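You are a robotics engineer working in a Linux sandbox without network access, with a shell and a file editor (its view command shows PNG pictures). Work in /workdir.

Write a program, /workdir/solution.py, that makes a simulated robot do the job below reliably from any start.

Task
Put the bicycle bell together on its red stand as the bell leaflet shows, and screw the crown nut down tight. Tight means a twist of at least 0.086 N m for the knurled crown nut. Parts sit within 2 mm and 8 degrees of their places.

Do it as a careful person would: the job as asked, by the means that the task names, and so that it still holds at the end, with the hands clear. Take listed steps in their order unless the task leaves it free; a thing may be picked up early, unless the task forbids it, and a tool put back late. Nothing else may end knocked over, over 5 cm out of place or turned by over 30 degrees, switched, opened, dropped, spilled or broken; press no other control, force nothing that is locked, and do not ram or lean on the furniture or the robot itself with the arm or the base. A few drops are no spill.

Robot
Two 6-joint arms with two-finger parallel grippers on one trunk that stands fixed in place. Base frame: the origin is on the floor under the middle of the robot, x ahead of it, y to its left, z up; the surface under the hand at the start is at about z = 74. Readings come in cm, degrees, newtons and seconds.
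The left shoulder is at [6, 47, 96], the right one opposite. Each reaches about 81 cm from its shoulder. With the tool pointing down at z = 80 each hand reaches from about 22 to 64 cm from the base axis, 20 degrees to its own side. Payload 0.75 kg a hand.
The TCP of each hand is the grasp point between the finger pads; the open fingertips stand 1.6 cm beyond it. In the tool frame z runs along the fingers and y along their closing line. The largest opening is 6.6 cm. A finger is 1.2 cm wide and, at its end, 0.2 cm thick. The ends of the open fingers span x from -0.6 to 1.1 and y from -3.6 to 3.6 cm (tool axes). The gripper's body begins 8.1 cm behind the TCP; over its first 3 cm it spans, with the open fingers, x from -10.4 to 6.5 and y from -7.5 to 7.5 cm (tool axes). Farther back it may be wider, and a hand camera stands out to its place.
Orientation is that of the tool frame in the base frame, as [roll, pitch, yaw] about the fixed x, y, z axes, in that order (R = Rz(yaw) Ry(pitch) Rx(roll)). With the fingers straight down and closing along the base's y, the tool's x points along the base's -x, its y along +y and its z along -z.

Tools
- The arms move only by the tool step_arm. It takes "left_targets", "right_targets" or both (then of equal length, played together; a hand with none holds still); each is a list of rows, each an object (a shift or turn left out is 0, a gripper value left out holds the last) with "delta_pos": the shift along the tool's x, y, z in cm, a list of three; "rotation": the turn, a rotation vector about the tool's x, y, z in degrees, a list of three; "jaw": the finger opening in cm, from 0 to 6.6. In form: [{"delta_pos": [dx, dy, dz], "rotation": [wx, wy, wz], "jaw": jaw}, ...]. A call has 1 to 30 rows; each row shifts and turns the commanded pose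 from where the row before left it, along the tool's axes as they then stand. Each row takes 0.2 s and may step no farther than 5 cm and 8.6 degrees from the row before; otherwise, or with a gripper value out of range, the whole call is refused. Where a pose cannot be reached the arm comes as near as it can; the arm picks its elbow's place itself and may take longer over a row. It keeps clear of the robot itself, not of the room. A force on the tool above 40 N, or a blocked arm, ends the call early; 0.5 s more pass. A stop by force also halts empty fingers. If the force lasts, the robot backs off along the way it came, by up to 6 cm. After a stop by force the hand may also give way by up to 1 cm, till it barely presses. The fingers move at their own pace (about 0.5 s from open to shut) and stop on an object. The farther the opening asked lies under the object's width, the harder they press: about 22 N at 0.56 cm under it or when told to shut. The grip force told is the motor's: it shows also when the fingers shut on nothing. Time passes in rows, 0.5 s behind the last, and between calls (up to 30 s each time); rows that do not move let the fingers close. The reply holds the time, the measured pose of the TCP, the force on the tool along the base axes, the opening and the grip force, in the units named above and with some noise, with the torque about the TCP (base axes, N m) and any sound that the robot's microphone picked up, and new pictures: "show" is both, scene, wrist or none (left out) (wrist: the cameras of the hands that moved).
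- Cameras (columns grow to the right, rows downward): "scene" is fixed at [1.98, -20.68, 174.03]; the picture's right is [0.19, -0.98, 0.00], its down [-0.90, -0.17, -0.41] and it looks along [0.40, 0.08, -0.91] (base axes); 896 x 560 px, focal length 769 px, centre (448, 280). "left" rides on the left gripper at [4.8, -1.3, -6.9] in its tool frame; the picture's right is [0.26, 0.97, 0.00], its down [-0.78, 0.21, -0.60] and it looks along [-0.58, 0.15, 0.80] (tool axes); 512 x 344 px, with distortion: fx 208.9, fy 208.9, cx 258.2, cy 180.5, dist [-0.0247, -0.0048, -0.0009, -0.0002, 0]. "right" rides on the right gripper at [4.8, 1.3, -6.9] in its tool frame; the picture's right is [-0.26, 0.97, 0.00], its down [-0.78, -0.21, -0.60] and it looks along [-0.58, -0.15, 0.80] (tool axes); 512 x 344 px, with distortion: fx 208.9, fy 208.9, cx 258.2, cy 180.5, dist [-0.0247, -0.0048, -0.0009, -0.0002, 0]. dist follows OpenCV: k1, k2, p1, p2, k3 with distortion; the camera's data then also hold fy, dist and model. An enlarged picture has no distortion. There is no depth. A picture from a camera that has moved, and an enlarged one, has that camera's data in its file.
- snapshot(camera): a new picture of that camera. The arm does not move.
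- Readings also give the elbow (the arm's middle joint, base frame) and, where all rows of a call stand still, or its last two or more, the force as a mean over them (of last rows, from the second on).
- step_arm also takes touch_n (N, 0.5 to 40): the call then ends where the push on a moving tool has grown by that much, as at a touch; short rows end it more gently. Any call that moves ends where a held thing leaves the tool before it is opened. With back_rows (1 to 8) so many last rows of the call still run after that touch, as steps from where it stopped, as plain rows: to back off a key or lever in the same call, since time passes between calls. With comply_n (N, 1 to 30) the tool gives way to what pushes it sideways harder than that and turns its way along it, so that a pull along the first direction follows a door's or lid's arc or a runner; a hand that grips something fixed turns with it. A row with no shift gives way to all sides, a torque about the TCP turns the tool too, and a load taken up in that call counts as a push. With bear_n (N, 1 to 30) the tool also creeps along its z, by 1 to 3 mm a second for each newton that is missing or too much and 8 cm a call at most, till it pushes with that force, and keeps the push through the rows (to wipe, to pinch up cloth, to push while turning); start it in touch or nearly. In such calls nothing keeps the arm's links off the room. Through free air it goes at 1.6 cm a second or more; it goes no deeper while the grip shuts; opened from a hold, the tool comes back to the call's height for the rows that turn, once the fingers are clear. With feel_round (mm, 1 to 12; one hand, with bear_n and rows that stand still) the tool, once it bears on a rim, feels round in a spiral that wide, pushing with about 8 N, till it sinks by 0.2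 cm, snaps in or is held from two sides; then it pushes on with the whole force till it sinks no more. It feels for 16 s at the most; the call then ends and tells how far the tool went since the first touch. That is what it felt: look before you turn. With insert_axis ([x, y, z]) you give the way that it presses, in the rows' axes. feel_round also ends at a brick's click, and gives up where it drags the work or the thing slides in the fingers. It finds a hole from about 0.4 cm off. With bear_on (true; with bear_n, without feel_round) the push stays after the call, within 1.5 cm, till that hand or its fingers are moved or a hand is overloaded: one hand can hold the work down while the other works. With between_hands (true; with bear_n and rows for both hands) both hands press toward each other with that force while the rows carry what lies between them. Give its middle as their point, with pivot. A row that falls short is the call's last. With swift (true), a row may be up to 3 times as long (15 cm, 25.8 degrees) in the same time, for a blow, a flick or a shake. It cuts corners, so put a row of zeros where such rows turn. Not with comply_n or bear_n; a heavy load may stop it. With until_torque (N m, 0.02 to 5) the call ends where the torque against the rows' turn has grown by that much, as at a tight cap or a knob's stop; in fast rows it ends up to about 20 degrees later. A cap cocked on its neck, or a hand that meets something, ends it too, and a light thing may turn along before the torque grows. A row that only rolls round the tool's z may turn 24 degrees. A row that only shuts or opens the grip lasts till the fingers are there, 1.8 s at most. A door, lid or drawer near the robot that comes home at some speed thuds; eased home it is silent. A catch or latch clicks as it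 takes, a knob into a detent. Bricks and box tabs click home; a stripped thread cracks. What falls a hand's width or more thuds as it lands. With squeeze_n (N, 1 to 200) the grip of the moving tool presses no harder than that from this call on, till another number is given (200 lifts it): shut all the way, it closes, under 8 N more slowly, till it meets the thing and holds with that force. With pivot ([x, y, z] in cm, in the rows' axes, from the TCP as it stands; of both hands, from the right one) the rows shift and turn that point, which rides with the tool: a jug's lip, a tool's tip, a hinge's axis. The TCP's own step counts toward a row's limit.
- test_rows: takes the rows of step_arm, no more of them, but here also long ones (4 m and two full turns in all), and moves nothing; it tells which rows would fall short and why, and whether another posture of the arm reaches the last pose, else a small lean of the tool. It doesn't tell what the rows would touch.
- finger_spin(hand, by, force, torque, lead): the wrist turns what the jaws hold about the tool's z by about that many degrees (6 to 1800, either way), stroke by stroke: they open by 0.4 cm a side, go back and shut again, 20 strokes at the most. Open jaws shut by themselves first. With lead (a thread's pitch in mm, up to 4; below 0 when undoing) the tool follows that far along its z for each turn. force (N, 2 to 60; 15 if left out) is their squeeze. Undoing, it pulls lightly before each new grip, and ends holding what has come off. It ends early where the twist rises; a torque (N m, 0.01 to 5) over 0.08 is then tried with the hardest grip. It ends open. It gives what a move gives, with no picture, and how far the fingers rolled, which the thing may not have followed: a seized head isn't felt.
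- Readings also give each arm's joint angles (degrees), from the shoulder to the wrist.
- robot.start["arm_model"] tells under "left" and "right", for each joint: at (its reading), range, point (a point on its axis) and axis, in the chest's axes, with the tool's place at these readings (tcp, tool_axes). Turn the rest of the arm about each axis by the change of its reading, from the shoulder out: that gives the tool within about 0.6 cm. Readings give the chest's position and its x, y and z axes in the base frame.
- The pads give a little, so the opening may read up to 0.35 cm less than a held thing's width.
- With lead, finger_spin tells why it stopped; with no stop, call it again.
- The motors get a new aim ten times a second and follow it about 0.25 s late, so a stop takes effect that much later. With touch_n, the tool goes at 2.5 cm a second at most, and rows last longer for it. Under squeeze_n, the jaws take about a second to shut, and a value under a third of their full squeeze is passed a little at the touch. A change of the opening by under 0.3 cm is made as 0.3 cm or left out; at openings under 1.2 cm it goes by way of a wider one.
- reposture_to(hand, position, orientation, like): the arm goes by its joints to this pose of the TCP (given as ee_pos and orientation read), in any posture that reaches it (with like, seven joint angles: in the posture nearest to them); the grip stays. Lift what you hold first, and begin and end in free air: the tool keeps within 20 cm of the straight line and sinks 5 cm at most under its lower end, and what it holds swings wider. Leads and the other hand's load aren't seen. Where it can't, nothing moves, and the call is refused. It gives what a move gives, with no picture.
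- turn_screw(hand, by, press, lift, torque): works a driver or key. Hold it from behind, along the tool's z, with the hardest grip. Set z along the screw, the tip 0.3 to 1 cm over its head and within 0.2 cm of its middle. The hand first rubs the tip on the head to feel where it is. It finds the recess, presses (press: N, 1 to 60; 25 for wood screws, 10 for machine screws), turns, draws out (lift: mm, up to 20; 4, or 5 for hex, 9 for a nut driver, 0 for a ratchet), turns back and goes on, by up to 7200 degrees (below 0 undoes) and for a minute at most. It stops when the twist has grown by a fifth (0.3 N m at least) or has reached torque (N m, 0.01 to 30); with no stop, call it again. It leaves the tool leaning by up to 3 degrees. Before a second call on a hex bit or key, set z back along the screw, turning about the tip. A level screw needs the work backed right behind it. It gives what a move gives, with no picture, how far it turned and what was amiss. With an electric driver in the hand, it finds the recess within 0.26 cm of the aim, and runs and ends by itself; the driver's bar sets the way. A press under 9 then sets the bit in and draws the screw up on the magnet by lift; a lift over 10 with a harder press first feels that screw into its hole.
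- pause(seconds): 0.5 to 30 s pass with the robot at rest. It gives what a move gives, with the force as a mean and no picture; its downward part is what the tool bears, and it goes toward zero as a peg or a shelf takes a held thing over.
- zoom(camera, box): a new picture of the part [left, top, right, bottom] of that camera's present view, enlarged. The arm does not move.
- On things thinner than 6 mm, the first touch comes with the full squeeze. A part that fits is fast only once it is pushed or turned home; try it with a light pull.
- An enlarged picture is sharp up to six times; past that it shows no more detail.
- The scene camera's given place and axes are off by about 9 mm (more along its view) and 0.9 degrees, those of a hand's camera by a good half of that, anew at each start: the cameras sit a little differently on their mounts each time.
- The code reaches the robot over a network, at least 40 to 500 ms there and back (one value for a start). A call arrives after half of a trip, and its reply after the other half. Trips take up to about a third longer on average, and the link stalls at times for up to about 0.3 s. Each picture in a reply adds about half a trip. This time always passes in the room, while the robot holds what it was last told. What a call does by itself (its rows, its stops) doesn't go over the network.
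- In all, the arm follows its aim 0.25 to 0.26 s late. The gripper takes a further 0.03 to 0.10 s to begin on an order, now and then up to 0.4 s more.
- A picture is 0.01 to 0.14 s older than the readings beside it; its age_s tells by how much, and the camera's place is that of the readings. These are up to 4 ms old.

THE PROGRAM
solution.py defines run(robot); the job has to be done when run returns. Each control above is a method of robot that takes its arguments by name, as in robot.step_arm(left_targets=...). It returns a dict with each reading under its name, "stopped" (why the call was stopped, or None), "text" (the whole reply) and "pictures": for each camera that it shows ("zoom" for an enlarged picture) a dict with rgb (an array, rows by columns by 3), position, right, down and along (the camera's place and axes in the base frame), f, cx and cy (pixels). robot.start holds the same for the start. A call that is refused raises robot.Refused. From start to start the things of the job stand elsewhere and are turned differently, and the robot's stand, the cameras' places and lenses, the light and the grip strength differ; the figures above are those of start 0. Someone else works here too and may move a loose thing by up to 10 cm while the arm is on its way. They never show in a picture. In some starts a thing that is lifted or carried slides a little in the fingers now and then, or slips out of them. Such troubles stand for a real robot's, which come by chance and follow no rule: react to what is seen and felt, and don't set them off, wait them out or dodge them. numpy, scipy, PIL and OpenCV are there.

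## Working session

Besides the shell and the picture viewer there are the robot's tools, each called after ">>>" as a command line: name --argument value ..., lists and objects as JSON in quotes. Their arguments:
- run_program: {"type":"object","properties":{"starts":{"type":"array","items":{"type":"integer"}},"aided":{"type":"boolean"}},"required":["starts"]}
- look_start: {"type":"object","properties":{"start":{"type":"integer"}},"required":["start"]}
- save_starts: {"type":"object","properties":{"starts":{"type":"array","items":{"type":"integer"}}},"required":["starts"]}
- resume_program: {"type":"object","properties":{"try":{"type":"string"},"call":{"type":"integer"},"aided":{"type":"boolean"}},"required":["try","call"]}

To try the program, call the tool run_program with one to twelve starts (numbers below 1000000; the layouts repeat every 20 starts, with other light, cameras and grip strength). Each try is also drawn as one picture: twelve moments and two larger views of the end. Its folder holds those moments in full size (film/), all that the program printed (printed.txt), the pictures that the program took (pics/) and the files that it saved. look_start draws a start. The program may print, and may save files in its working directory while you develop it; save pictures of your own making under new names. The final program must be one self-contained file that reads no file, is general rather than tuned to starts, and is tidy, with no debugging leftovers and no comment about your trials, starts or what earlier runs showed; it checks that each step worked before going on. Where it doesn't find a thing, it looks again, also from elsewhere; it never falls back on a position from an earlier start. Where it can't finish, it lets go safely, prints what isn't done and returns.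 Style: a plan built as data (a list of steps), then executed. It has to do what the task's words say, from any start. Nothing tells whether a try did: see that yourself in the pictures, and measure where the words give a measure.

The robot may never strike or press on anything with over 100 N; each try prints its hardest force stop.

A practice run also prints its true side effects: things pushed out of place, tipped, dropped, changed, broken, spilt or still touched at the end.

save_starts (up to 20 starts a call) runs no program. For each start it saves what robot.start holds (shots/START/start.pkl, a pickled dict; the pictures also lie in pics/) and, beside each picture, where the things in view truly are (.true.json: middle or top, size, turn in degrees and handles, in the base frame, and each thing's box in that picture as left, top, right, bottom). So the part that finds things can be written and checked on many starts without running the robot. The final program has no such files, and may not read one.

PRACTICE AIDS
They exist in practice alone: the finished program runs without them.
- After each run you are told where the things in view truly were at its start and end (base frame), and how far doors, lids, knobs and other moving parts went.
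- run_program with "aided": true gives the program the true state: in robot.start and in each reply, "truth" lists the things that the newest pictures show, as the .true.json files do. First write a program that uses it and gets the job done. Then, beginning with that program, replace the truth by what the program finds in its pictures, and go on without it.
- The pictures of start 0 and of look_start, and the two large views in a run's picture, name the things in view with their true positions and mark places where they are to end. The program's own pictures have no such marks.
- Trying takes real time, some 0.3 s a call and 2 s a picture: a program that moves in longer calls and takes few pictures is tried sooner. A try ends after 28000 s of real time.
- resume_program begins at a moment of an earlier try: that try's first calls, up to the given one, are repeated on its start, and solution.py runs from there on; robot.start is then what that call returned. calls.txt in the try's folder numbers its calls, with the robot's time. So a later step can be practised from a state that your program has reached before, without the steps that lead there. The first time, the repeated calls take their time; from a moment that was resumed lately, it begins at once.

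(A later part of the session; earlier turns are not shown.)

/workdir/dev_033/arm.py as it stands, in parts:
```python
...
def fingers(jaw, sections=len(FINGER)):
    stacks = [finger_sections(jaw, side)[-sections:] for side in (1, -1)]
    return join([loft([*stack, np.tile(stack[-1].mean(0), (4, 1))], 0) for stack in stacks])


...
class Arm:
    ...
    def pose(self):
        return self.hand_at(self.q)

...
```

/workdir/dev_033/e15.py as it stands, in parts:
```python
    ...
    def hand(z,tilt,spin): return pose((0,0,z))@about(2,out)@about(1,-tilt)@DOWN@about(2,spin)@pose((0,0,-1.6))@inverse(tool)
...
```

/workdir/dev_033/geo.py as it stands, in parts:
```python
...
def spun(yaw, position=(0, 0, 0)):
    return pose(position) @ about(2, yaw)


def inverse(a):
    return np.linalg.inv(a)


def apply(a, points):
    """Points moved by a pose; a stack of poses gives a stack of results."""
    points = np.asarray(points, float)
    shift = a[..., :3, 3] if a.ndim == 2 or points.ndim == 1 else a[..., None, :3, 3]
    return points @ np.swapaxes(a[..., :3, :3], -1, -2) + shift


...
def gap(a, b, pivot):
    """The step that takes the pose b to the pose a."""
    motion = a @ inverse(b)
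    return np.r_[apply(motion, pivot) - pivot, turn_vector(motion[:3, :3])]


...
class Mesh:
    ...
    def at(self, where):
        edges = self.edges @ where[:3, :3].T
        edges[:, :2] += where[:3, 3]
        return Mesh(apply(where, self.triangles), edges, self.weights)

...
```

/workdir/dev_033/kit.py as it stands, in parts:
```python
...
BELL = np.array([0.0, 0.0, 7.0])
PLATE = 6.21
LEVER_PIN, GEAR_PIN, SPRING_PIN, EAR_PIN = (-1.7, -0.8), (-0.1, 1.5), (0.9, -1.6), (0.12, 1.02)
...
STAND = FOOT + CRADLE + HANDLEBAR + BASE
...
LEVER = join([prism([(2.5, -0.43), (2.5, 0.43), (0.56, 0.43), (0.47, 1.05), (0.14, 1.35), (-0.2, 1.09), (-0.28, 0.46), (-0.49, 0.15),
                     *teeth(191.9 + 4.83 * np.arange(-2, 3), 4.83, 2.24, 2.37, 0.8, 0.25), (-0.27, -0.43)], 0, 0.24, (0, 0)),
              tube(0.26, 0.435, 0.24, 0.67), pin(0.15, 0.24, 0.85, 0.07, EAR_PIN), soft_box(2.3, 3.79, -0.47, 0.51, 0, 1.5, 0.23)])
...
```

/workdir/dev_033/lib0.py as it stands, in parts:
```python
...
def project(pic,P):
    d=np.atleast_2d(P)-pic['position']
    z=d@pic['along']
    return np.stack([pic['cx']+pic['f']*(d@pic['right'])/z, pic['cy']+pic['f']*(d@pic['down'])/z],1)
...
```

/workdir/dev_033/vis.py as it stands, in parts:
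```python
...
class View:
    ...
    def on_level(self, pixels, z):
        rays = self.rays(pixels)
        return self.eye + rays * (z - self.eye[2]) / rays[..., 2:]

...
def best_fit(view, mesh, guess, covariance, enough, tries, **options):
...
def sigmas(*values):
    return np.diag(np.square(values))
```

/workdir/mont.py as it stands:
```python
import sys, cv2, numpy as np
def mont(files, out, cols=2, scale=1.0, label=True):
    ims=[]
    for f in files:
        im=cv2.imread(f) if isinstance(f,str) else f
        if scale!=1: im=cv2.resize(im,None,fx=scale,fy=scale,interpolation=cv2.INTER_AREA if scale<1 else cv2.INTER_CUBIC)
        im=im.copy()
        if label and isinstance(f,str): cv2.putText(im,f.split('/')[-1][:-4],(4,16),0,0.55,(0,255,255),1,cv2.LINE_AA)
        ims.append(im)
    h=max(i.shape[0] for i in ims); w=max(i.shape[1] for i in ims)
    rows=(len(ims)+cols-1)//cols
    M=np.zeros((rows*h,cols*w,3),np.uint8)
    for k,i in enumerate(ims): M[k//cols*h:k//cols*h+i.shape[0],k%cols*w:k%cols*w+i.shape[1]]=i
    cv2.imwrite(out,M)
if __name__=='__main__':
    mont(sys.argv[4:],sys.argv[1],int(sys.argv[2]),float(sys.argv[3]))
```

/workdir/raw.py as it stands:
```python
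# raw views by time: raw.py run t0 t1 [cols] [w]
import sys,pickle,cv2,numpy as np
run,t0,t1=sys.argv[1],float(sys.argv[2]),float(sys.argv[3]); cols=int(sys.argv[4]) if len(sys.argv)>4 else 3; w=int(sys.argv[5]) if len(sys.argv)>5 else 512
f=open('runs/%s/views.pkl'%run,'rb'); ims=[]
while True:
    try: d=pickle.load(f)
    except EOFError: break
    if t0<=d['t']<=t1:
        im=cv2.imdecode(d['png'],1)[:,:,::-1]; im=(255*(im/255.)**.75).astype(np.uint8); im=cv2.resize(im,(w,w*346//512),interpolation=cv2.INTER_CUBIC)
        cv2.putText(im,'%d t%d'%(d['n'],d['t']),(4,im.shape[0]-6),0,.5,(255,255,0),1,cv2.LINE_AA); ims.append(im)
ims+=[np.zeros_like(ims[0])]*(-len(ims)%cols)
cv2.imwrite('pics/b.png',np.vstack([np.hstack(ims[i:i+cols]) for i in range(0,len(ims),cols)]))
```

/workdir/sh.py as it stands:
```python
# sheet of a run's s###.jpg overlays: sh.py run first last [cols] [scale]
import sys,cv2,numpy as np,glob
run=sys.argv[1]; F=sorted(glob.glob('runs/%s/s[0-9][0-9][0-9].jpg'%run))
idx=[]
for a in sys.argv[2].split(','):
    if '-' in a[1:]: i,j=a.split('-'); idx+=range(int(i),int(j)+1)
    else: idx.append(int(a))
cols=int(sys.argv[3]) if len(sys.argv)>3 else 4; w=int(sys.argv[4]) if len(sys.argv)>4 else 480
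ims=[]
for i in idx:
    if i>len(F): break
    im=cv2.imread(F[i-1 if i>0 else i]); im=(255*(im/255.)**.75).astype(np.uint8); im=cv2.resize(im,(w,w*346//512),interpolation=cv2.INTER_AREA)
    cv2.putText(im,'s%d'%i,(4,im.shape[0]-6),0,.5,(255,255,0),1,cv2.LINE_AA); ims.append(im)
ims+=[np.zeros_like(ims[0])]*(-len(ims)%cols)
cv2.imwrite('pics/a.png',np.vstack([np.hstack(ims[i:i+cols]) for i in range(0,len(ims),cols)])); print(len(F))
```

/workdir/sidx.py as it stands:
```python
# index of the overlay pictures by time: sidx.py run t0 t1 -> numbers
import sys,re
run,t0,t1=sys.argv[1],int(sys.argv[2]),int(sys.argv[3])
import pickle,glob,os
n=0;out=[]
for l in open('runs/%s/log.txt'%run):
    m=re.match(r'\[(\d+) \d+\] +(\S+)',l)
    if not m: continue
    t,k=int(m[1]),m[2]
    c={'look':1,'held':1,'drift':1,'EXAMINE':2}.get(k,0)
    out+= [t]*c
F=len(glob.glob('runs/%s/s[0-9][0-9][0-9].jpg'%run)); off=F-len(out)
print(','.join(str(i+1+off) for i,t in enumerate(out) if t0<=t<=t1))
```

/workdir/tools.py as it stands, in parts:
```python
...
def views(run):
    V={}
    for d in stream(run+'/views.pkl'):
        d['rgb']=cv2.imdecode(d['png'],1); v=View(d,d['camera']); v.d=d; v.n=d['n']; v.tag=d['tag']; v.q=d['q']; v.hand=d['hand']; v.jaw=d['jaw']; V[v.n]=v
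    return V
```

```bash
cd /workdir; sed -n '/## step 5/,$p' runs/033_start410/log.txt | cut -c1-230 | head -120
```

```text
[465 47] ## step 5 calls None
[465 47] ===== spring
[465 48] way spring seat 4.390 right tilt 6 [-0.108 -1.616]
[475 49] pick spring right q [54. 40. 83.  7. 62. 31.] w 0.520 tool z [-0.105  0.104 -0.989] y [0.    0.995 0.105]
[475 49] look spring 0.37/0.39 n198 [ 0.031 -0.    -0.028 -0.039  0.066  0.236]
[480 49] look spring 0.32/0.32 n220 [ 0.016  0.011 -0.007 -0.032  0.041  0.014]
[523 49]    settled 22 slides left 3 aims 8 s 40 [-0.03  -0.049 -0.017  0.016 -0.117  0.052]
[527 49] gripped spring 0.470 11.100 [ 0.001 -0.009 -0.006  0.117  0.067  0.158]
[531 49] held spring 0.54/0.56 n162 [-0.032  0.02  -0.002  0.071  0.338  0.78 ] jaw 0.470
[531 49] way spring seat 2.960 right tilt 6 [-0.108 -1.616]
[538 51] drift 0.53/0.55 n710 [-0.025 -0.032  0.125 -0.073  0.325  0.138]
[538 51] held spring 0.50/0.52 n169 [-0.006  0.024  0.018 -0.093 -1.801 -1.283] jaw 0.470
[538 51] hover q [42. 49. 54. 12. 77. 33.] oblique 24 release 0.080 0.569 moved 0.063
[542 51]    settled 1 slides left 3 aims 0 s 1 [-0.018  0.022 -0.027  0.155  0.19  -0.295]
[542 51] held spring 0.39/0.49 n168 [-0.131 -0.05   0.215  0.003 -2.301 -1.383] jaw 0.470
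[549 51]    settled 3 slides left 3 aims 1 s 4 [-0.012  0.004 -0.05   0.135  0.124  0.047]
[549 51] held spring 0.45/0.46 n169 [ 0.004  0.001 -0.004  0.767 -0.165  0.09 ] jaw 0.470
[602 51]    settled 24 slides left 0 aims 5 s 50 [ 0.043  0.027 -0.029  1.29  -0.02  -0.081]
[602 51] held spring 0.45/0.46 n170 [ 0.006  0.004  0.001  0.242  0.244 -0.277] jaw 0.470
[602 51] engaged [-0.051 -0.024  0.029]
[605 51]    settled 1 slides left 1 aims 0 s 1 [ 0.046  0.007 -0.043  0.127 -0.232  0.094]
[607 51] released 0.940 [ 0.088 -0.009  0.043  0.113 -0.174 -0.078]
[615 52] drift 0.60/0.60 n739 [ 0.033 -0.018  0.05   0.075  0.075  0.148]
[615 53] look spring 0.11/0.15 n180 [-0.011  0.018  0.053 -0.372 -1.563  6.768]
[615 53] SETBACK fit the spring the spring is not where it was expected
[624 53] ===== spring
[633 58] EXAMINE spring merits [0.451 0.475] score 0.444 [-0.412 -2.156  6.974] tilt 121 yaw 9 low 6.53 sights 1.00 | 7.8 t121 z6.53, 6.8 t61 z6.51, 6.3 t60 z6.85, 4.5 t62 z6.56, 3.3 t84 z6.45,
[633 58]       truth return spring [-0.4 -2.1  6.7] yaw 0.000 tilt 112
[633 58] way spring seat 25.000
[633 59] way spring rest 11.323 right tilt 42 [-11.106  -3.846]
[651 59] pick spring right q [39. 30. 96. 46. 33. 91.] w 2.700 tool z [-0.    -0.995 -0.105] y [ 1. -0.  0.]
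[651 60] look spring 0.31/0.42 n156 [ -0.035   0.054  -0.087 -15.864  -2.306   0.867]
[660 60] look spring 0.27/0.30 n180 [ 0.033 -0.013 -0.026 -0.387  0.046  0.973]
[673 60]    settled 6 slides left 3 aims 2 s 10 [-0.038  0.011 -0.043  0.018  0.087  0.007]
[678 60] gripped spring 0.400 1.400 [-0.319  0.576 -0.092 -0.606 -0.213  0.229]
[680 60] SETBACK fit the spring the fingers missed the spring
[686 60] ===== spring
[698 65] EXAMINE spring merits [0.424 0.402] score 0.321 [-0.164 -1.309  7.627] tilt 70 yaw 0 low 6.53 sights 0.68 | 5.1 t70 z6.53, 4.7 t65 z6.60, 4.6 t111 z6.53, 4.5 t69 z6.97, 4.0 t104 z6.53,
[698 65]       truth return spring [-0.3 -0.7  6.8] yaw -44.000 tilt 85
[698 66] way spring seat 25.000
[698 70] way spring rest 11.763 right tilt 36 [-10.914  -6.14 ]
[714 70] pick spring right q [31. 51. 62. 48. 80. 47.] w 0.520 tool z [ 0.     0.995 -0.105] y [0.    0.105 0.995]
[714 70] look spring 0.37/0.41 n118 [ 0.074  0.21   0.07  -0.836 -1.805  2.536]
[719 71] look spring 0.21/0.43 n152 [ 0.064  0.082 -0.003 -7.812  8.411 -1.464]
[767 71]    settled 24 slides left 0 aims 7 s 45 [-0.139  0.146 -0.118  0.184 -0.097  0.579]
[771 71] gripped spring 0.000 0.100 [ 0.041  0.086 -0.116 -0.167 -0.082 -0.145]
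[772 71] SETBACK fit the spring the fingers missed the spring
[778 71] ===== spring
[787 78] EXAMINE spring merits [0.49  0.482] score 0.382 [-0.765 -0.626  7.893] tilt 70 yaw 61 low 6.60 sights 1.00 | 6.1 t70 z6.60, 5.9 t79 z6.78, 5.7 t77 z6.89, 4.2 t70 z6.53, 3.9 t78 z6.53,
[787 78]       truth return spring [-0.3 -0.7  6.8] yaw -43.000 tilt 85
[787 78] way spring seat 25.000
[787 81] way spring rest 9.224 right tilt 36 [-10.879  -4.111]
[804 81] pick spring right q [ 40.  49.  51.  18.  84. 161.] w 0.520 tool z [ 0.951 -0.032 -0.307] y [-0.    -0.995  0.105]
[804 81] look spring 0.20/0.18 n111 [ 0.096 -0.05  -0.021  0.404  0.324  0.138]
[804 81] SETBACK fit the spring the spring is not where it was expected
[811 81] ===== spring
[826 88] EXAMINE spring merits [0.425 0.474] score 0.317 [-0.48  -1.378  7.842] tilt 62 yaw 21 low 6.60 sights 0.85 | 4.9 t62 z6.60, 4.5 t62 z6.60, 4.1 t77 z6.72, 3.7 t63 z6.60, 3.5 t59 z6.60,
[826 88]       truth return spring [-0.3 -0.7  6.8] yaw -43.000 tilt 85
[826 89] way spring seat 25.000
[826 90] way spring rest 5.988 left tilt 24 [-10.944   4.099]
[853 90] pick spring left q [-54.  47.  56.  -1.  55.  92.] w 0.520 tool z [ 0.866 -0.    -0.5  ] y [-0. -1.  0.]
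[853 91] look spring 0.18/0.19 n124 [ 0.141  0.178 -0.102 -1.997 -1.47  -2.303]
[853 91] SETBACK fit the spring the spring is not where it was expected
[860 91] ===== spring
[885 97] EXAMINE spring merits [0.437 0.434] score 0.255 [-0.294 -0.692  7.081] tilt 78 yaw 130 low 6.60 sights 0.86 | 3.5 t78 z6.60, 3.5 t67 z6.60, 3.2 t97 z6.60, 3.2 t68 z6.60, 2.9 t43 z6.60,
[885 97]       truth return spring [-0.3 -0.7  6.8] yaw -43.000 tilt 85
[932 101] leads spring 0.58 [-0.4 -0.8  6.2] 0.58 [-0.1 -1.2  7. ] 0.51 [-10.2 -10.9   0. ] 0.44 [4.  4.4 2. ] 0.42 [ 3.1 -6.   2. ]
[945 106] EXAMINE spring merits [0.429 0.419] score 0.291 [ 0.048 -1.389  6.695] tilt 25 yaw 155 low 6.24 sights 1.00 | 5.2 t25 z6.24, 4.9 t86 z6.53, 4.3 t86 z6.29, 4.1 t64 z6.28, 3.9 t109 z6.21,
[945 106]       truth return spring [-0.3 -0.7  6.8] yaw -43.000 tilt 85
[945 108] way spring seat 4.736 right tilt 3 [-0.108 -1.616]
[959 108] pick spring right q [36. 48. 60. 31. 77. 41.] w 0.520 tool z [ 0.5    0.091 -0.861] y [-0.    -0.995 -0.105]
[959 109] look spring 0.21/0.27 n194 [  0.166   0.314  -0.128  -1.672   1.136 -13.839]
[966 110] look spring 0.20/0.23 n195 [ 0.016  0.038 -0.007 -0.116  0.223  0.134]
[966 110] SETBACK fit the spring the spring is not where it was expected
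```

```bash
cd /workdir; grep -h " held " runs/033_*/log.txt runs/029_*/log.txt | python3 -c "
import sys,re,numpy as np
from collections import defaultdict
D=defaultdict(list)
for l in sys.stdin:
    m=re.match(r'\[(\d+) \d+\] held (.*?) ([\d.]+)/([\d.]+) n(\d+) \[(.*?)\] jaw',l)
    if not m: print(l); continue
    D[m[2]].append((float(m[3]),float(m[4]),*map(float,m[6].split())))
np.set_printoptions(precision=3,suppress=True,linewidth=200)
for k,v in D.items():
    v=np.array(v); far=v[:,1]>v[:,0]+0.05
    print(k,len(v),'score pct',np.percentile(v[:,0],[5,50,95]),'sd',v[~far,2:].std(0),'far',far.sum())
    print(v[far])
"
```

```text
[1366 103] SETBACK fit the dome stopped in row 10 (right hand): the held thing left the tool; the commanded pose is now the measured one

[1535 116] SETBACK start the nut stopped in row 7 (right hand): the held thing left the tool; the commanded pose is now the measured one

lever 55 score pct [0.444 0.59  0.669] sd [0.025 0.013 0.024 0.483 0.523 0.631] far 3
[[ 0.29   0.62  -0.143  0.038  0.375 -0.652 -2.259 -0.183]
 [ 0.49   0.57  -0.135 -0.055 -0.026  1.126 -0.711  0.611]
 [ 0.23   0.43  -0.183  0.044  0.067  4.761 -4.399  1.544]]
spring 51 score pct [0.33 0.53 0.69] sd [0.03  0.015 0.069 0.649 1.47  0.715] far 6
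[[ 0.34   0.44   0.101  0.038 -0.063  7.701  0.251  8.174]
 [ 0.29   0.35  -0.112  0.042  0.222 -2.348 -6.688 -0.881]
 [ 0.39   0.49  -0.131 -0.05   0.215  0.003 -2.301 -1.383]
 [ 0.3    0.53   0.219  0.056  0.097 -6.129 -2.288  0.205]
 [ 0.55   0.66   0.073  0.043 -0.235 -2.108 -1.12   1.069]
 [ 0.65   0.72  -0.089 -0.025  0.208 -7.897 -7.203 -3.463]]
gear 49 score pct [0.61 0.69 0.75] sd [0.039 0.011 0.031 0.398 0.928 0.944] far 2
[[ 0.11   0.79   0.414 -0.015 -0.2    2.967  1.269 -6.581]
 [ 0.03   0.6   -0.205 -0.015 -0.168  1.495 -0.801  1.806]]
pinion 66 score pct [0.39  0.715 0.808] sd [0.021 0.012 0.025 0.327 0.273 0.714] far 7
[[  0.59    0.66   -0.055   0.062   0.172 -10.188   1.645  -4.465]
 [  0.06    0.53   -0.107  -0.069  -0.219   0.242  -0.692   0.638]
 [  0.33    0.39    0.019  -0.005  -0.32   -0.509  -0.98    1.775]
 [  0.63    0.7    -0.028  -0.019  -0.282  -0.518  -0.      1.18 ]
 [  0.33    0.67    0.006  -0.06   -0.02    2.677   0.125 -12.008]
 [  0.19    0.64    0.078  -0.041  -0.071   0.695  11.098 -10.313]
 [  0.66    0.72   -0.045  -0.012   0.134   0.444   0.699  -0.979]]
rotor 66 score pct [0.502 0.56  0.62 ] sd [0.04  0.012 0.03  0.609 0.68  1.41 ] far 1
[[ 0.13   0.64  -0.25  -0.047 -0.09   3.787  0.027 -9.995]]
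first ring 44 score pct [0.58  0.67  0.719] sd [0.035 0.017 0.04  0.331 0.865 0.213] far 1
[[ 0.14   0.69   0.252 -0.002  0.054 -0.592  2.567  0.614]]
second ring 45 score pct [0.494 0.62  0.708] sd [0.033 0.016 0.028 0.389 0.732 0.377] far 1
[[ 0.4    0.58   0.241 -0.072 -0.349  1.11   2.005  0.438]]
dome 52 score pct [0.247 0.63  0.8  ] sd [0.027 0.014 0.032 0.559 0.785 0.285] far 9
[[ 0.23   0.86  -0.017  0.005  0.437  0.64  -1.977 -0.08 ]
 [ 0.62   0.71   0.061 -0.039 -0.146  1.466 -0.55   1.154]
 [ 0.55   0.61  -0.067 -0.018  0.235 -0.296  2.688  1.277]
 [ 0.67   0.81   0.058  0.037 -0.119 -1.465 -0.197 -1.112]
 [ 0.19   0.55   0.131 -0.226  0.309 -5.438  9.605  4.227]
 [ 0.56   0.65   0.109 -0.043 -0.362 -2.169 -4.461  0.715]
 [ 0.59   0.65   0.059 -0.036 -0.09   1.089  0.467  1.09 ]
 [ 0.56   0.64   0.156  0.049 -0.093  0.01  -0.451 -1.258]
 [ 0.23   0.75   0.041  0.005  0.599  1.594 -2.085  0.27 ]]
nut 42 score pct [0.463 0.65  0.749] sd [0.032 0.013 0.045 0.482 0.432 0.796] far 3
[[ 0.27   0.58   0.072  0.013 -0.008  2.738 -1.089 -5.788]
 [ 0.67   0.76   0.123  0.016 -0.129  1.313 -1.537  2.403]
 [ 0.53   0.6    0.122 -0.008 -0.15   0.16   0.286  0.799]]
```

```bash
cd /workdir; cat t0.py; cat dev/geo.py | sed -n 1,140p
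```

```text
import os,sys; sys.path.insert(0,'/workdir')
from m import *
os.makedirs('/tmp/w',exist_ok=True)
for f in ('dbg','arm','kit','find','room','cal','bench','job'): exec(open('/workdir/dev/%s.py'%f).read())
def note(*a): print(*['%.3f'%x if isinstance(x,float) else x for x in a])
def show(*a): pass
P=make_parts()
def inhand(v):
    w=View(v.d,inverse(v.hand)@v.camera); w.n=v.n; w.jaw=v.jaw; return w
LOG=_LOG
from collections import namedtuple

import cv2
import numpy as np
from numpy.lib.stride_tricks import sliding_window_view
from scipy.optimize import least_squares, lsq_linear
from scipy.spatial import ConvexHull, cKDTree
from scipy.spatial.transform import Rotation

# Lengths are in cm and angles in degrees. A pose is a 4 x 4 matrix.

UP = np.array([0.0, 0.0, 1.0])
RNG = np.random.default_rng(0)


# ---------------------------------------------------------------- poses

def unit(v):
    v = np.asarray(v, float)
    return v / np.maximum(np.linalg.norm(v, axis=-1, keepdims=True), 1e-12)


def turn(vector):
    return Rotation.from_rotvec(np.array(vector, float), degrees=True).as_matrix()


def turn_vector(matrix):
    return Rotation.from_matrix(matrix).as_rotvec(degrees=True)


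def pose(position=(0, 0, 0), axes=np.eye(3)):
    result = np.zeros(np.broadcast_shapes(np.shape(position)[:-1], np.shape(axes)[:-2]) + (4, 4))
    result[..., :3, :3], result[..., :3, 3], result[..., 3, 3] = axes, position, 1
    return result


def about(axis, angle):
    """The pose, or the poses, turned about the x (0), y (1) or z (2) axis."""
    i, j = (axis + 1) % 3, (axis + 2) % 3
    result = pose(np.zeros(np.shape(angle) + (3,)))
    result[..., i, i] = result[..., j, j] = np.cos(np.radians(angle))
    result[..., j, i] = np.sin(np.radians(angle))
    result[..., i, j] = -result[..., j, i]
    return result


def spun(yaw, position=(0, 0, 0)):
    return pose(position) @ about(2, yaw)


def inverse(a):
    return np.linalg.inv(a)


def apply(a, points):
    """Points moved by a pose; a stack of poses gives a stack of results."""
    points = np.asarray(points, float)
    shift = a[..., :3, 3] if a.ndim == 2 or points.ndim == 1 else a[..., None, :3, 3]
    return points @ np.swapaxes(a[..., :3, :3], -1, -2) + shift


def nudge(step, pivot):
    """The motion that turns by step[3:] about the pivot and then shifts by step[:3]."""
    axes = turn(step[3:])
    return pose(pivot + step[:3] - axes @ pivot, axes)


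def gap(a, b, pivot):
    """The step that takes the pose b to the pose a."""
    motion = a @ inverse(b)
    return np.r_[apply(motion, pivot) - pivot, turn_vector(motion[:3, :3])]


def between(start, end, count):
    """Poses on the straight way from one pose to another, without the first."""
    step = gap(end, start, start[:3, 3])
    return np.array([nudge(step * k / count, start[:3, 3]) @ start for k in range(1, count + 1)])


def raised(a, height):
    return pose(UP * height) @ a


def drawn_back(hand, height):
    """A pose of the hand, raised at right angles to its closing line."""
    return pose(height * unit(UP - hand[2, 1] * hand[:3, 1])) @ hand


def slant(a):
    return np.degrees(np.arccos(np.clip(a[..., 2, 2], -1, 1)))


def heading(a):
    return np.degrees(np.arctan2(a[1, 0] - a[0, 1], a[0, 0] + a[1, 1]))


def wrap(angle, period=360):
    return (angle + period / 2) % period - period / 2


# ---------------------------------------------------------------- meshes

class Mesh:
    """Triangles, and edges as (start, end, normal of one face, normal of the other).

    An edge's weights say how much it counts in a picture as an outline and as a crease."""

    def __init__(self, triangles, edges, weights):
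        self.triangles, self.edges, self.weights = triangles, edges, weights

    def __add__(self, other):
        return Mesh(np.concatenate([self.triangles, other.triangles]), np.concatenate([self.edges, other.edges]),
                    np.concatenate([self.weights, other.weights]))

    def at(self, where):
        edges = self.edges @ where[:3, :3].T
        edges[:, :2] += where[:3, 3]
        return Mesh(apply(where, self.triangles), edges, self.weights)

    def weighted(self, factor):
        return Mesh(self.triangles, self.edges, self.weights * factor)

    def over(self, height):
        return Mesh(self.triangles[self.triangles[..., 2].max(1) > height], self.edges, self.weights)

    def cloud(self, spacing):
        """Points spread over the surface."""
        a, b, c = self.triangles.transpose(1, 0, 2)
        area = np.cumsum(np.linalg.norm(np.cross(b - a, c - a), axis=1)) / 2
        count = int(4 * area[-1] / spacing ** 2) + 1
        face = np.searchsorted(area, np.linspace(0, area[-1], count, endpoint=False))
        share = np.random.default_rng(0).dirichlet([1, 1, 1], count)
        points = np.concatenate([np.einsum('nk,nkd->nd', share, self.triangles[face]), a])
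        return points[np.unique(np.round(points / spacing), axis=0, return_index=True)[1]]


def join(meshes):
    return sum(meshes[1:], meshes[0])
```

```bash
cd /workdir; python3 sh.py 033_start410 $(python3 sidx.py 033_start410 470 615) 3 620
```

```text
73
```

View /workdir/pics/a.png

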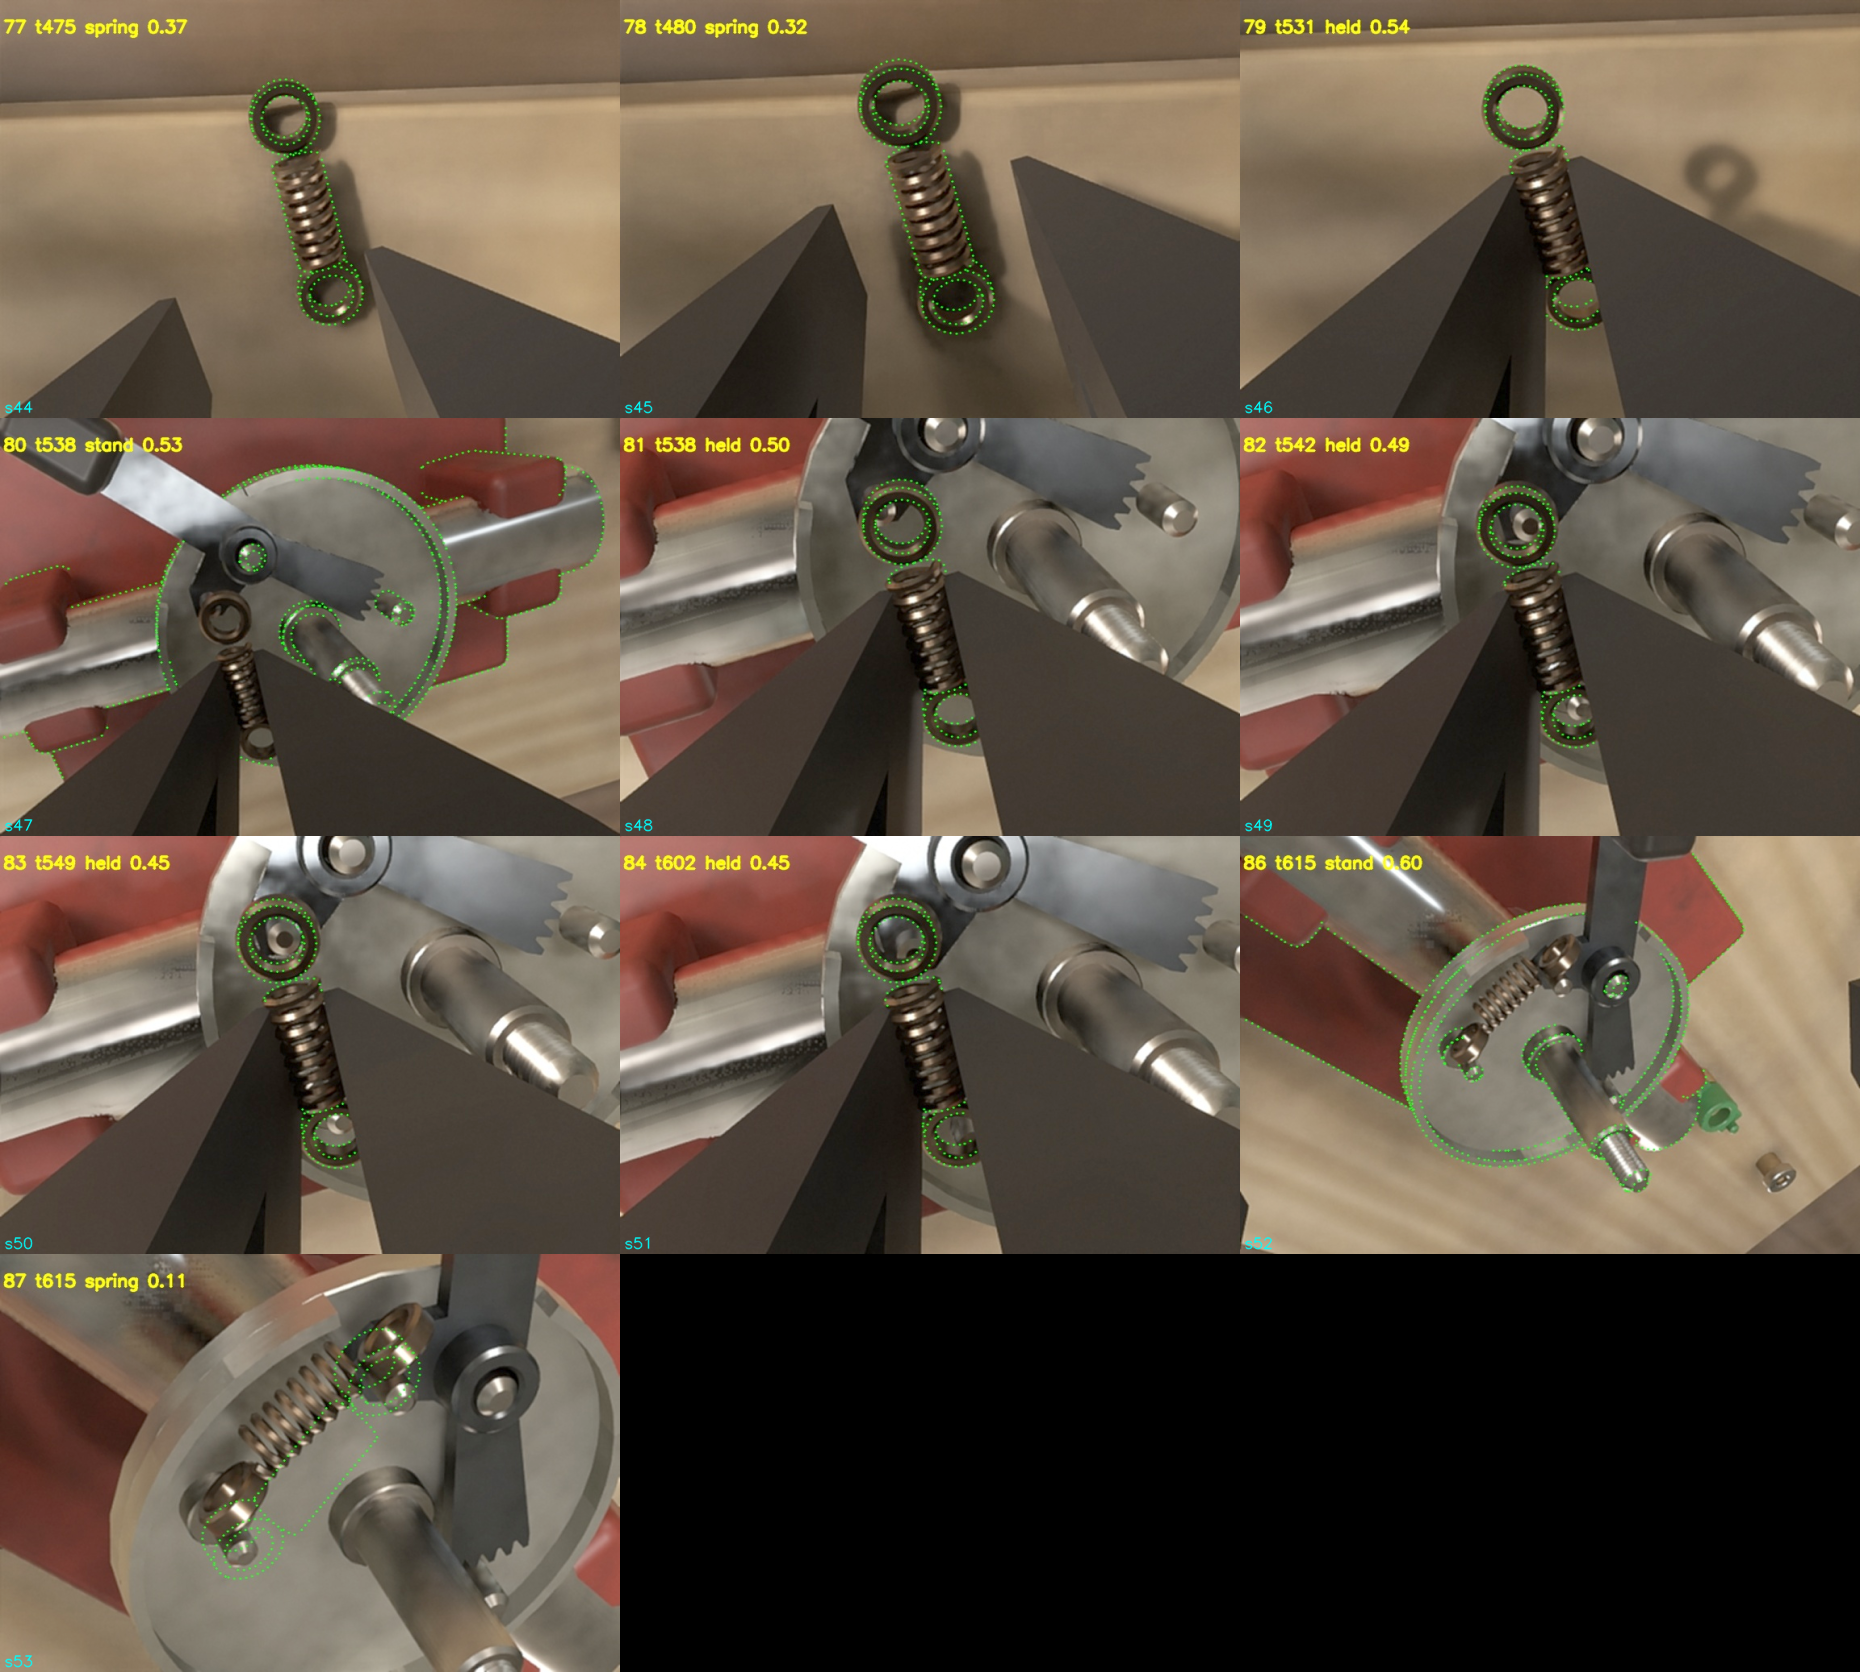

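```bash
cd /workdir; cat m.py | head -50
```

```text
from tools import *
def sheet(ims,cols,out='pics/a.png'):
    h,w=ims[0].shape[:2]; ims=list(ims)+[np.zeros_like(ims[0])]*(-len(ims)%cols)
    cv2.imwrite(out,np.vstack([np.hstack(ims[i:i+cols]) for i in range(0,len(ims),cols)]))
def lab(im,t):
    im=np.ascontiguousarray(im); cv2.putText(im,t,(4,16),0,.55,(0,255,255),1,cv2.LINE_AA); return im
def gam(im,g): return (255*(im/255.)**g).astype(np.uint8)
if __name__=='__main__':
    ims=[]
    for r in sys.argv[3:]:
        for v in views('runs/'+r).values():
            if v.tag in sys.argv[1].split(','): ims.append(lab(gam(v.rgb[:,:,::-1],float(sys.argv[2])),'%s %d %s'%(r,v.n,v.tag)))
    sheet(ims,4 if len(ims)>9 else 3)
def rect(v,T,ext,k=150,g=.7,step=.5):
    """picture of the plane z=0 of pose T; ext=(x0,x1,y0,y1)"""
    x0,x1,y0,y1=ext; X,Y=np.meshgrid(np.arange(x0,x1,1/k),np.arange(y1,y0,-1/k))
    uv=v.project(apply(T,np.stack([X,Y,0*X],-1).reshape(-1,3)))[0].reshape(*X.shape,2).astype(np.float32)
    im=gam(cv2.remap(v.rgb[:,:,::-1],uv,None,cv2.INTER_CUBIC),g)
    for x in np.arange(np.ceil(x0/step)*step,x1,step):
        for y in np.arange(np.ceil(y0/step)*step,y1,step): cv2.drawMarker(im,(int((x-x0)*k),int((y1-y)*k)),(0,0,255) if x or y else (255,0,0),0,7)
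        cv2.putText(im,'%g'%x,(int((x-x0)*k)-8,im.shape[0]-4),0,.4,(255,0,0))
    for y in np.arange(np.ceil(y0/step)*step,y1,step): cv2.putText(im,'%g'%y,(2,int((y1-y)*k)+4),0,.4,(255,0,0))
    return im
def tri(items):
    A=np.zeros((3,3)); b=np.zeros(3)
    for v,p in items:
        d=unit(v.rays(p)); M=np.eye(3)-np.outer(d,d); A+=M; b+=M@v.eye
    return np.linalg.solve(A,b)
```

```bash
cd /workdir; export OMP_NUM_THREADS=1 OPENBLAS_NUM_THREADS=1; sed -n 1,40p tools.py; cat > a1.py <<'E'
from t0 import *
V=views('runs/033_start410')
for n in range(80,86):
    v=V[n]
    m=best_fit(v,STAND,pose(),sigmas(.15,.15,.2,.4,.4,.4),1,4,cover=fingers(v.jaw).at(v.hand)+LEVER.at(spun(-136.3,(*LEVER_PIN,PLATE))),pivot=BELL)
    print(n,v.t,'%.2f'%m.score,gap(m.pose,pose(),np.array([0,-1.6,7])),'hand',v.hand[:3,3],'true hand',apply(inverse(m.pose),v.hand[:3,3]))
E
python3 a1.py; python3 raw.py 033_start410 545 606 3 620
```

```text
import pickle,sys,time,glob,os
exec(open('/workdir/dev/geo.py').read()); exec(open('/workdir/dev/vis.py').read())
np.set_printoptions(precision=3, suppress=True, linewidth=200)
from mont import mont
def loadviews(run):
    V={}
    for d in pickle.load(open(run+'/log.pkl','rb')):
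        d['rgb']=cv2.imread(run+'/'+d['name']+'.png')[:,:,::-1].copy()
        U,_,W=np.linalg.svd(np.stack([d['right'],d['down'],d['along']],1))
        v=View(d,pose(d['position'],U@W)); v.d=d; v.read=v.camera.copy(); V[d['name']]=v
    return V
def overlay(v,mesh,cover=None,k=2,crop=None,text='',gain=1.):
    im=cv2.resize(np.clip(v.rgb[:,:,::-1]*float(gain),0,255).astype(np.uint8),None,fx=k,fy=k,interpolation=cv2.INTER_CUBIC)
    P=v.outline(mesh,cover,4./k*1.5)[0]; uv=(v.project(P)[0]+.5)*k-.5
    for p in uv: cv2.circle(im,tuple(np.round(p*4).astype(int)),3,(0,255,0),-1,cv2.LINE_AA,2)
    if crop is not None:
        c=(uv.min(0)+uv.max(0))/2 if len(uv) else np.array(im.shape[1::-1])/2
        im=cv2.getRectSubPix(im,crop,(float(c[0]),float(c[1])))
    cv2.putText(im,text,(4,16),0,.55,(0,255,255),1,cv2.LINE_AA)
    return im
def bundle(groups,build,par,free,widths=(3,2,1.5,1,1),prior=.1,cover=None):
    """groups: [views, pose, spread]; refines shape parameters and one pose for each group"""
    par=dict(par)
    for width in widths:
        M=build(par); Ms=[build({**par,k:par[k]+1e-4}) for k in free]
        n=len(free); H=np.eye(n)/prior**2; g=np.zeros(n); blocks=[]
        for G in groups:
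            views,T,spread=G[:3]; A=[];B=[];W=[];Y=[]
            for v in views:
                P,N,w,e,sh=v.outline(M.at(T),cover(v) if cover else None,3.)
                if not len(P): continue
                off,cl=v.steps(P,N,int(3*width)+2); near=cl*np.exp(-.5*(off/width)**2); tot=near.sum(1)
                R=v.rates(P,N,T[:3,3]); pt=lambda m:m.edges[e,0]*(1-sh[:,None])+m.edges[e,1]*sh[:,None]
                A.append(np.stack([np.sum(((pt(m)-pt(M))/1e-4)@T[:3,:3].T*R[:,:3],1) for m in Ms],1)); B.append(R*spread)
                W.append(w*tot/(tot+.25)); Y.append((near*off).sum(1)/(tot+1e-9))
            A,B,W,Y=map(np.concatenate,(A,B,W,Y)); C=np.linalg.inv((B.T*W)@B+np.eye(6)); AB=(A.T*W)@B
            H+=(A.T*W)@A-AB@C@AB.T; g+=A.T@(W*Y)-AB@C@(B.T@(W*Y)); blocks.append((C,AB,B.T@(W*Y)))
        d=np.linalg.solve(H,g)
        for k,x in zip(free,d): par[k]+=x
        for G,(C,AB,b) in zip(groups,blocks): G[1]=nudge(G[2]*(C@(b-AB.T@d)),G[1][:3,3])@G[1]Traceback (most recent call last):
  File "/workdir/a1.py", line 6, in <module>
    print(n,v.t,'%.2f'%m.score,gap(m.pose,pose(),np.array([0,-1.6,7])),'hand',v.hand[:3,3],'true hand',apply(inverse(m.pose),v.hand[:3,3]))
            ^^^
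AttributeError: 'View' object has no attribute 't'
```

```bash
cd /workdir; export OMP_NUM_THREADS=1 OPENBLAS_NUM_THREADS=1; sed -i "s/v\.t,/v.d['t'],/" a1.py; python3 a1.py; sed -n 40,70p tools.py
```

```text
80 538.2 0.52 [-0.025 -0.039  0.147 -0.096  0.499  0.134] hand [-0.288 -1.53   8.445] true hand [-0.274 -1.493  8.296]
81 538.2 0.50 [-0.001 -0.026  0.176 -0.163  0.368  0.314] hand [-0.288 -1.53   8.445] true hand [-0.295 -1.507  8.268]
82 542.9 0.46 [ 0.122  0.026  0.195  0.09   0.064 -0.076] hand [-0.108 -1.708  7.657] true hand [-0.23  -1.734  7.461]
83 549.6 0.46 [ 0.088  0.03   0.076  0.12   0.249 -0.224] hand [-0.203 -1.686  7.92 ] true hand [-0.295 -1.715  7.844]
84 602.0 0.44 [ 0.083  0.026  0.094  0.066  0.252 -0.224] hand [-0.254 -1.697  7.395] true hand [-0.338 -1.725  7.3  ]
85 605.1 0.47 [ 0.058  0.044  0.055  0.175  0.205 -0.271] hand [-0.249 -1.692  7.247] true hand [-0.307 -1.737  7.192]
        for G,(C,AB,b) in zip(groups,blocks): G[1]=nudge(G[2]*(C@(b-AB.T@d)),G[1][:3,3])@G[1]
    sd=np.sqrt(np.diag(np.linalg.inv(H)))
    print(', '.join('%s=%.3f(%d)'%(k,par[k],s*1000) for k,s in zip(free,sd)))
    return par
def general(par,free,items,widths,verbose=True):
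    """items: (view, build(par)->mesh in the view's world, cover(par) or None); free: {name: sigma}"""
    par=dict(par); p0=dict(par); keys=list(free); sg=np.array([free[k] for k in keys])
    for width in widths:
        H=np.diag(1/sg**2); g=np.array([p0[k]-par[k] for k in keys])/sg**2; sc=[]
        for v,build,cover,*dep in items:
            M=build(par); P,N,w,e,sh=v.outline(M,cover(par) if cover else None,3.)
            if not len(P): continue
            off,cl=v.steps(P,N,int(2.5*width)+2); near=cl*np.exp(-.5*(off/width)**2); tot=near.sum(1)
            R=v.rates(P,N,np.zeros(3))[:,:3]; pt=lambda m:m.edges[e,0]*(1-sh[:,None])+m.edges[e,1]*sh[:,None]
            A=np.stack([np.sum((pt(build({**par,k:par[k]+1e-4}))-pt(M))/1e-4*R,1) if (not dep or dep[0](k)) else np.zeros(len(P)) for k in keys],1)
            W=w*tot/(tot+.25)/max(1,width/2)**2; Y=(near*off).sum(1)/(tot+1e-9)
            H+=(A.T*W)@A; g+=A.T@(W*Y); sc.append((w*near.max(1)).sum()/w.sum())
        for k,x in zip(keys,np.linalg.solve(H,g)): par[k]+=x
    sd=np.sqrt(np.diag(np.linalg.inv(H)))
    if verbose: print(np.round(sc,2)); print(', '.join('%s=%.3f(%d)'%(k,par[k],s*1000) for k,s in zip(keys,sd) if not k.startswith('_')))
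    return par
def six(par,n): return np.array([par[n+str(i)] for i in range(6)])
def addsix(par,free,n,sg,val=np.zeros(6)):
    for i in range(6): par[n+str(i)]=val[i]; free[n+str(i)]=sg[i//3]
def stream(path):
    out=[]
    with open(path,'rb') as f:
        while True:
            try: out.append(pickle.load(f))
            except EOFError: return out
def views(run):
```

View /workdir/pics/b.png

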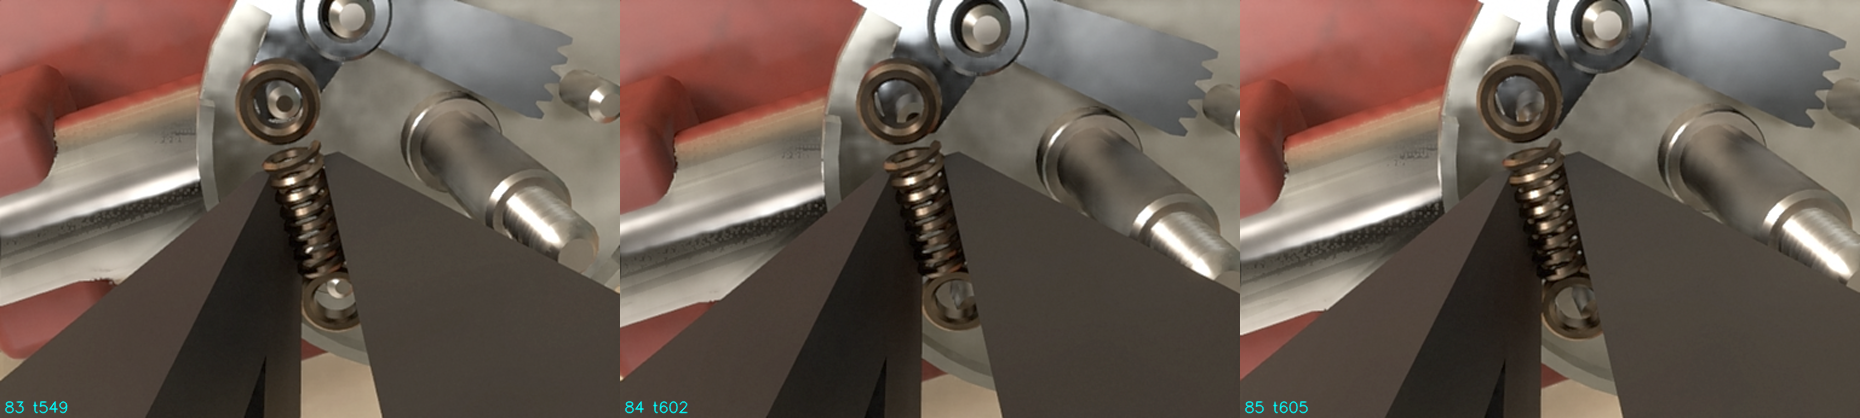

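```bash
cd /workdir; export OMP_NUM_THREADS=1 OPENBLAS_NUM_THREADS=1; sed -n 70,90p tools.py; cat > a2.py <<'E'
from t0 import *
PIN={'lever':(*LEVER_PIN,7.08),'spring':(0,-1.6,7.07),'gear':(*GEAR_PIN,7.08),'pinion':(0,0,8.75),'rotor':(0,0,8.75),'first ring':(0,1.5,7.96),'second ring':(0,-1.5,7.96)}
for run in sys.argv[1:]:
    V=views('runs/'+run); last=None
    for n,v in V.items():
        if not v.tag.startswith('insert') or v.tag[7:] not in PIN: continue
        name=v.tag[7:]; p=np.array(PIN[name])
        m=best_fit(v,STAND,pose(),sigmas(.12,.12,.1,.3,.3,.3),1,2,cover=fingers(v.jaw).at(v.hand),pivot=BELL)
        s=v.on_level(v.project(apply(m.pose,p))[0],p[2])-p
        if name!=last: print('\n',run[-3:],name[:6].ljust(6),end=' '); last=name; s0=s
        print('%s'%('(%3d %3d)'%tuple(100*(s-(0 if s is s0 else s0))[:2]) if m.score>.25 else '(   ?   )'),end='')
E
python3 a2.py 033_start410 033_start402 033_start407 033_start409 > /tmp/o1 & python3 a2.py 033_start411 033_start415 033_start416 033_start417 > /tmp/o2; wait; cat /tmp/o1 /tmp/o2
```

```text
def views(run):
    V={}
    for d in stream(run+'/views.pkl'):
        d['rgb']=cv2.imdecode(d['png'],1); v=View(d,d['camera']); v.d=d; v.n=d['n']; v.tag=d['tag']; v.q=d['q']; v.hand=d['hand']; v.jaw=d['jaw']; V[v.n]=v
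    return V

 410 lever  (  9   9)( -2  -2)(  2   0)(  3   1)(  4   1)
 410 spring (  3  -3)(  3   1)( 16   7)(  8   6)(  8   6)(  4   7)
 402 lever  ( -2  -3)( -1   0)(  1   1)(  0   1)(  2   7)(  0   4)(  0   4)
 402 spring ( -1  -2)(  2   1)(  4   3)(  3   5)(  5   6)
 402 gear   (  3   0)( -1   0)( -1  -2)(  0  -2)(  0  -1)
 402 pinion (  3   1)(  0  -1)( -3   5)( -1  -1)( -3   3)(  0   1)(-10  17)
 402 rotor  (  1   2)(  0   1)(  2  -2)(  1   0)(  0   1)(  0  -2)(  0  -2)
 402 first  (  0   2)( -1  -1)( -2  -4)(-17 -22)(   ?   )
 402 second ( -2  -2)(  5   3)(  2   4)(  1   1)(  3   3)
 407 lever  ( -1   1)(  0   0)( -3   5)(  1   0)(  0   0)
 407 spring ( -2   3)( -1   0)( 11  -1)( -1   0)( -1  -4)
 407 gear   (  1   1)(  0   0)(  0   0)(  0   2)(  0   0)
 407 pinion (  4   0)( -1   0)( -2   0)( -1   1)( -3   1)( -2   1)( -3   2)
 407 rotor  (  5  -3)( -1   0)(-10   2)(  4  -1)(  0   0)(  1   0)( -1   1)
 407 first  (  3   1)( -1   0)(  2   0)(  1   1)(  0   0)
 407 second (  3   0)(  2  -3)(  2   0)(  0   0)(  3  -5)
 409 lever  (  0   2)( -4   5)(  2  -1)(  0  -3)(  0   0)
 409 spring (  1  -1)(  0   0)(  0   3)(  0   2)(  0   2)
 409 gear   (  0  -1)(  0   0)(  0   0)( -2   1)( -3   1)
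 409 pinion (  4   5)(  5   4)( -4  -1)( -2  -1)( -1  -1)(  0  -2)( -2  -1)
 409 rotor  (  2   4)(  0   0)(  1  -3)(  1  -1)( -1   0)(  0  -2)(  1   0)
 409 first  (  3   3)(  0   1)(  0   0)(  0   0)(  0   0)
 409 second (  1   3)( -2   1)( -2  -2)( -1  -1)(  0   1)bash:  8969 Killed                     python3 a2.py 033_start411 033_start415 033_start416 033_start417 > /tmp/o2
```

```bash
cd /workdir; ls runs/033_start410 | grep -v "^s[0-9]" ; ls runs/033_start410/pics | sed -n '80,84p'; cat runs/033_start410/pics/$(ls runs/033_start410/pics | grep json | sed -n '82p'); echo; sed -n '1,400p' runs/033_start410/calls.txt | awk '$0 ~ / 5[345][0-9]\./' | cut -c1-200 | head -30; free -m
```

```text
calls.txt
film
film.png
log.txt
pics
printed.txt
solution.py
state00.pkl
state01.pkl
state02.pkl
state03.pkl
state04.pkl
state05.pkl
trace.pkl
views.pkl
128_zoom.png
129_zoom.json
129_zoom.png
130_zoom.json
130_zoom.png
{"position": [34.57, -11.74, 93.13], "right": [-0.8378, 0.173, -0.5178], "down": [-0.1638, 0.8252, 0.5407], "along": [0.5208, 0.5377, -0.663], "f": 736.0, "cx": 314.3, "cy": 276.5, "age_s": 0.024}
269 530.6 s step_arm
270 531.7 s reposture_to
271 532.0 s zoom
272 537.1 s step_arm
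273 538.2 s reposture_to
274 538.6 s zoom
275 540.1 s zoom
276 541.8 s pause
277 542.9 s reposture_to
278 543.3 s zoom
279 545.0 s pause
280 546.1 s reposture_to
281 547.2 s reposture_to
282 549.6 s pause
283 550.0 s zoom
284 551.6 s pause
285 552.7 s reposture_to
286 555.1 s pause
287 557.4 s pause
288 559.8 s pause
               total        used        free      shared  buff/cache   available
Mem:            3984         350        3602          13         254        3634
Swap:              0           0           0
```

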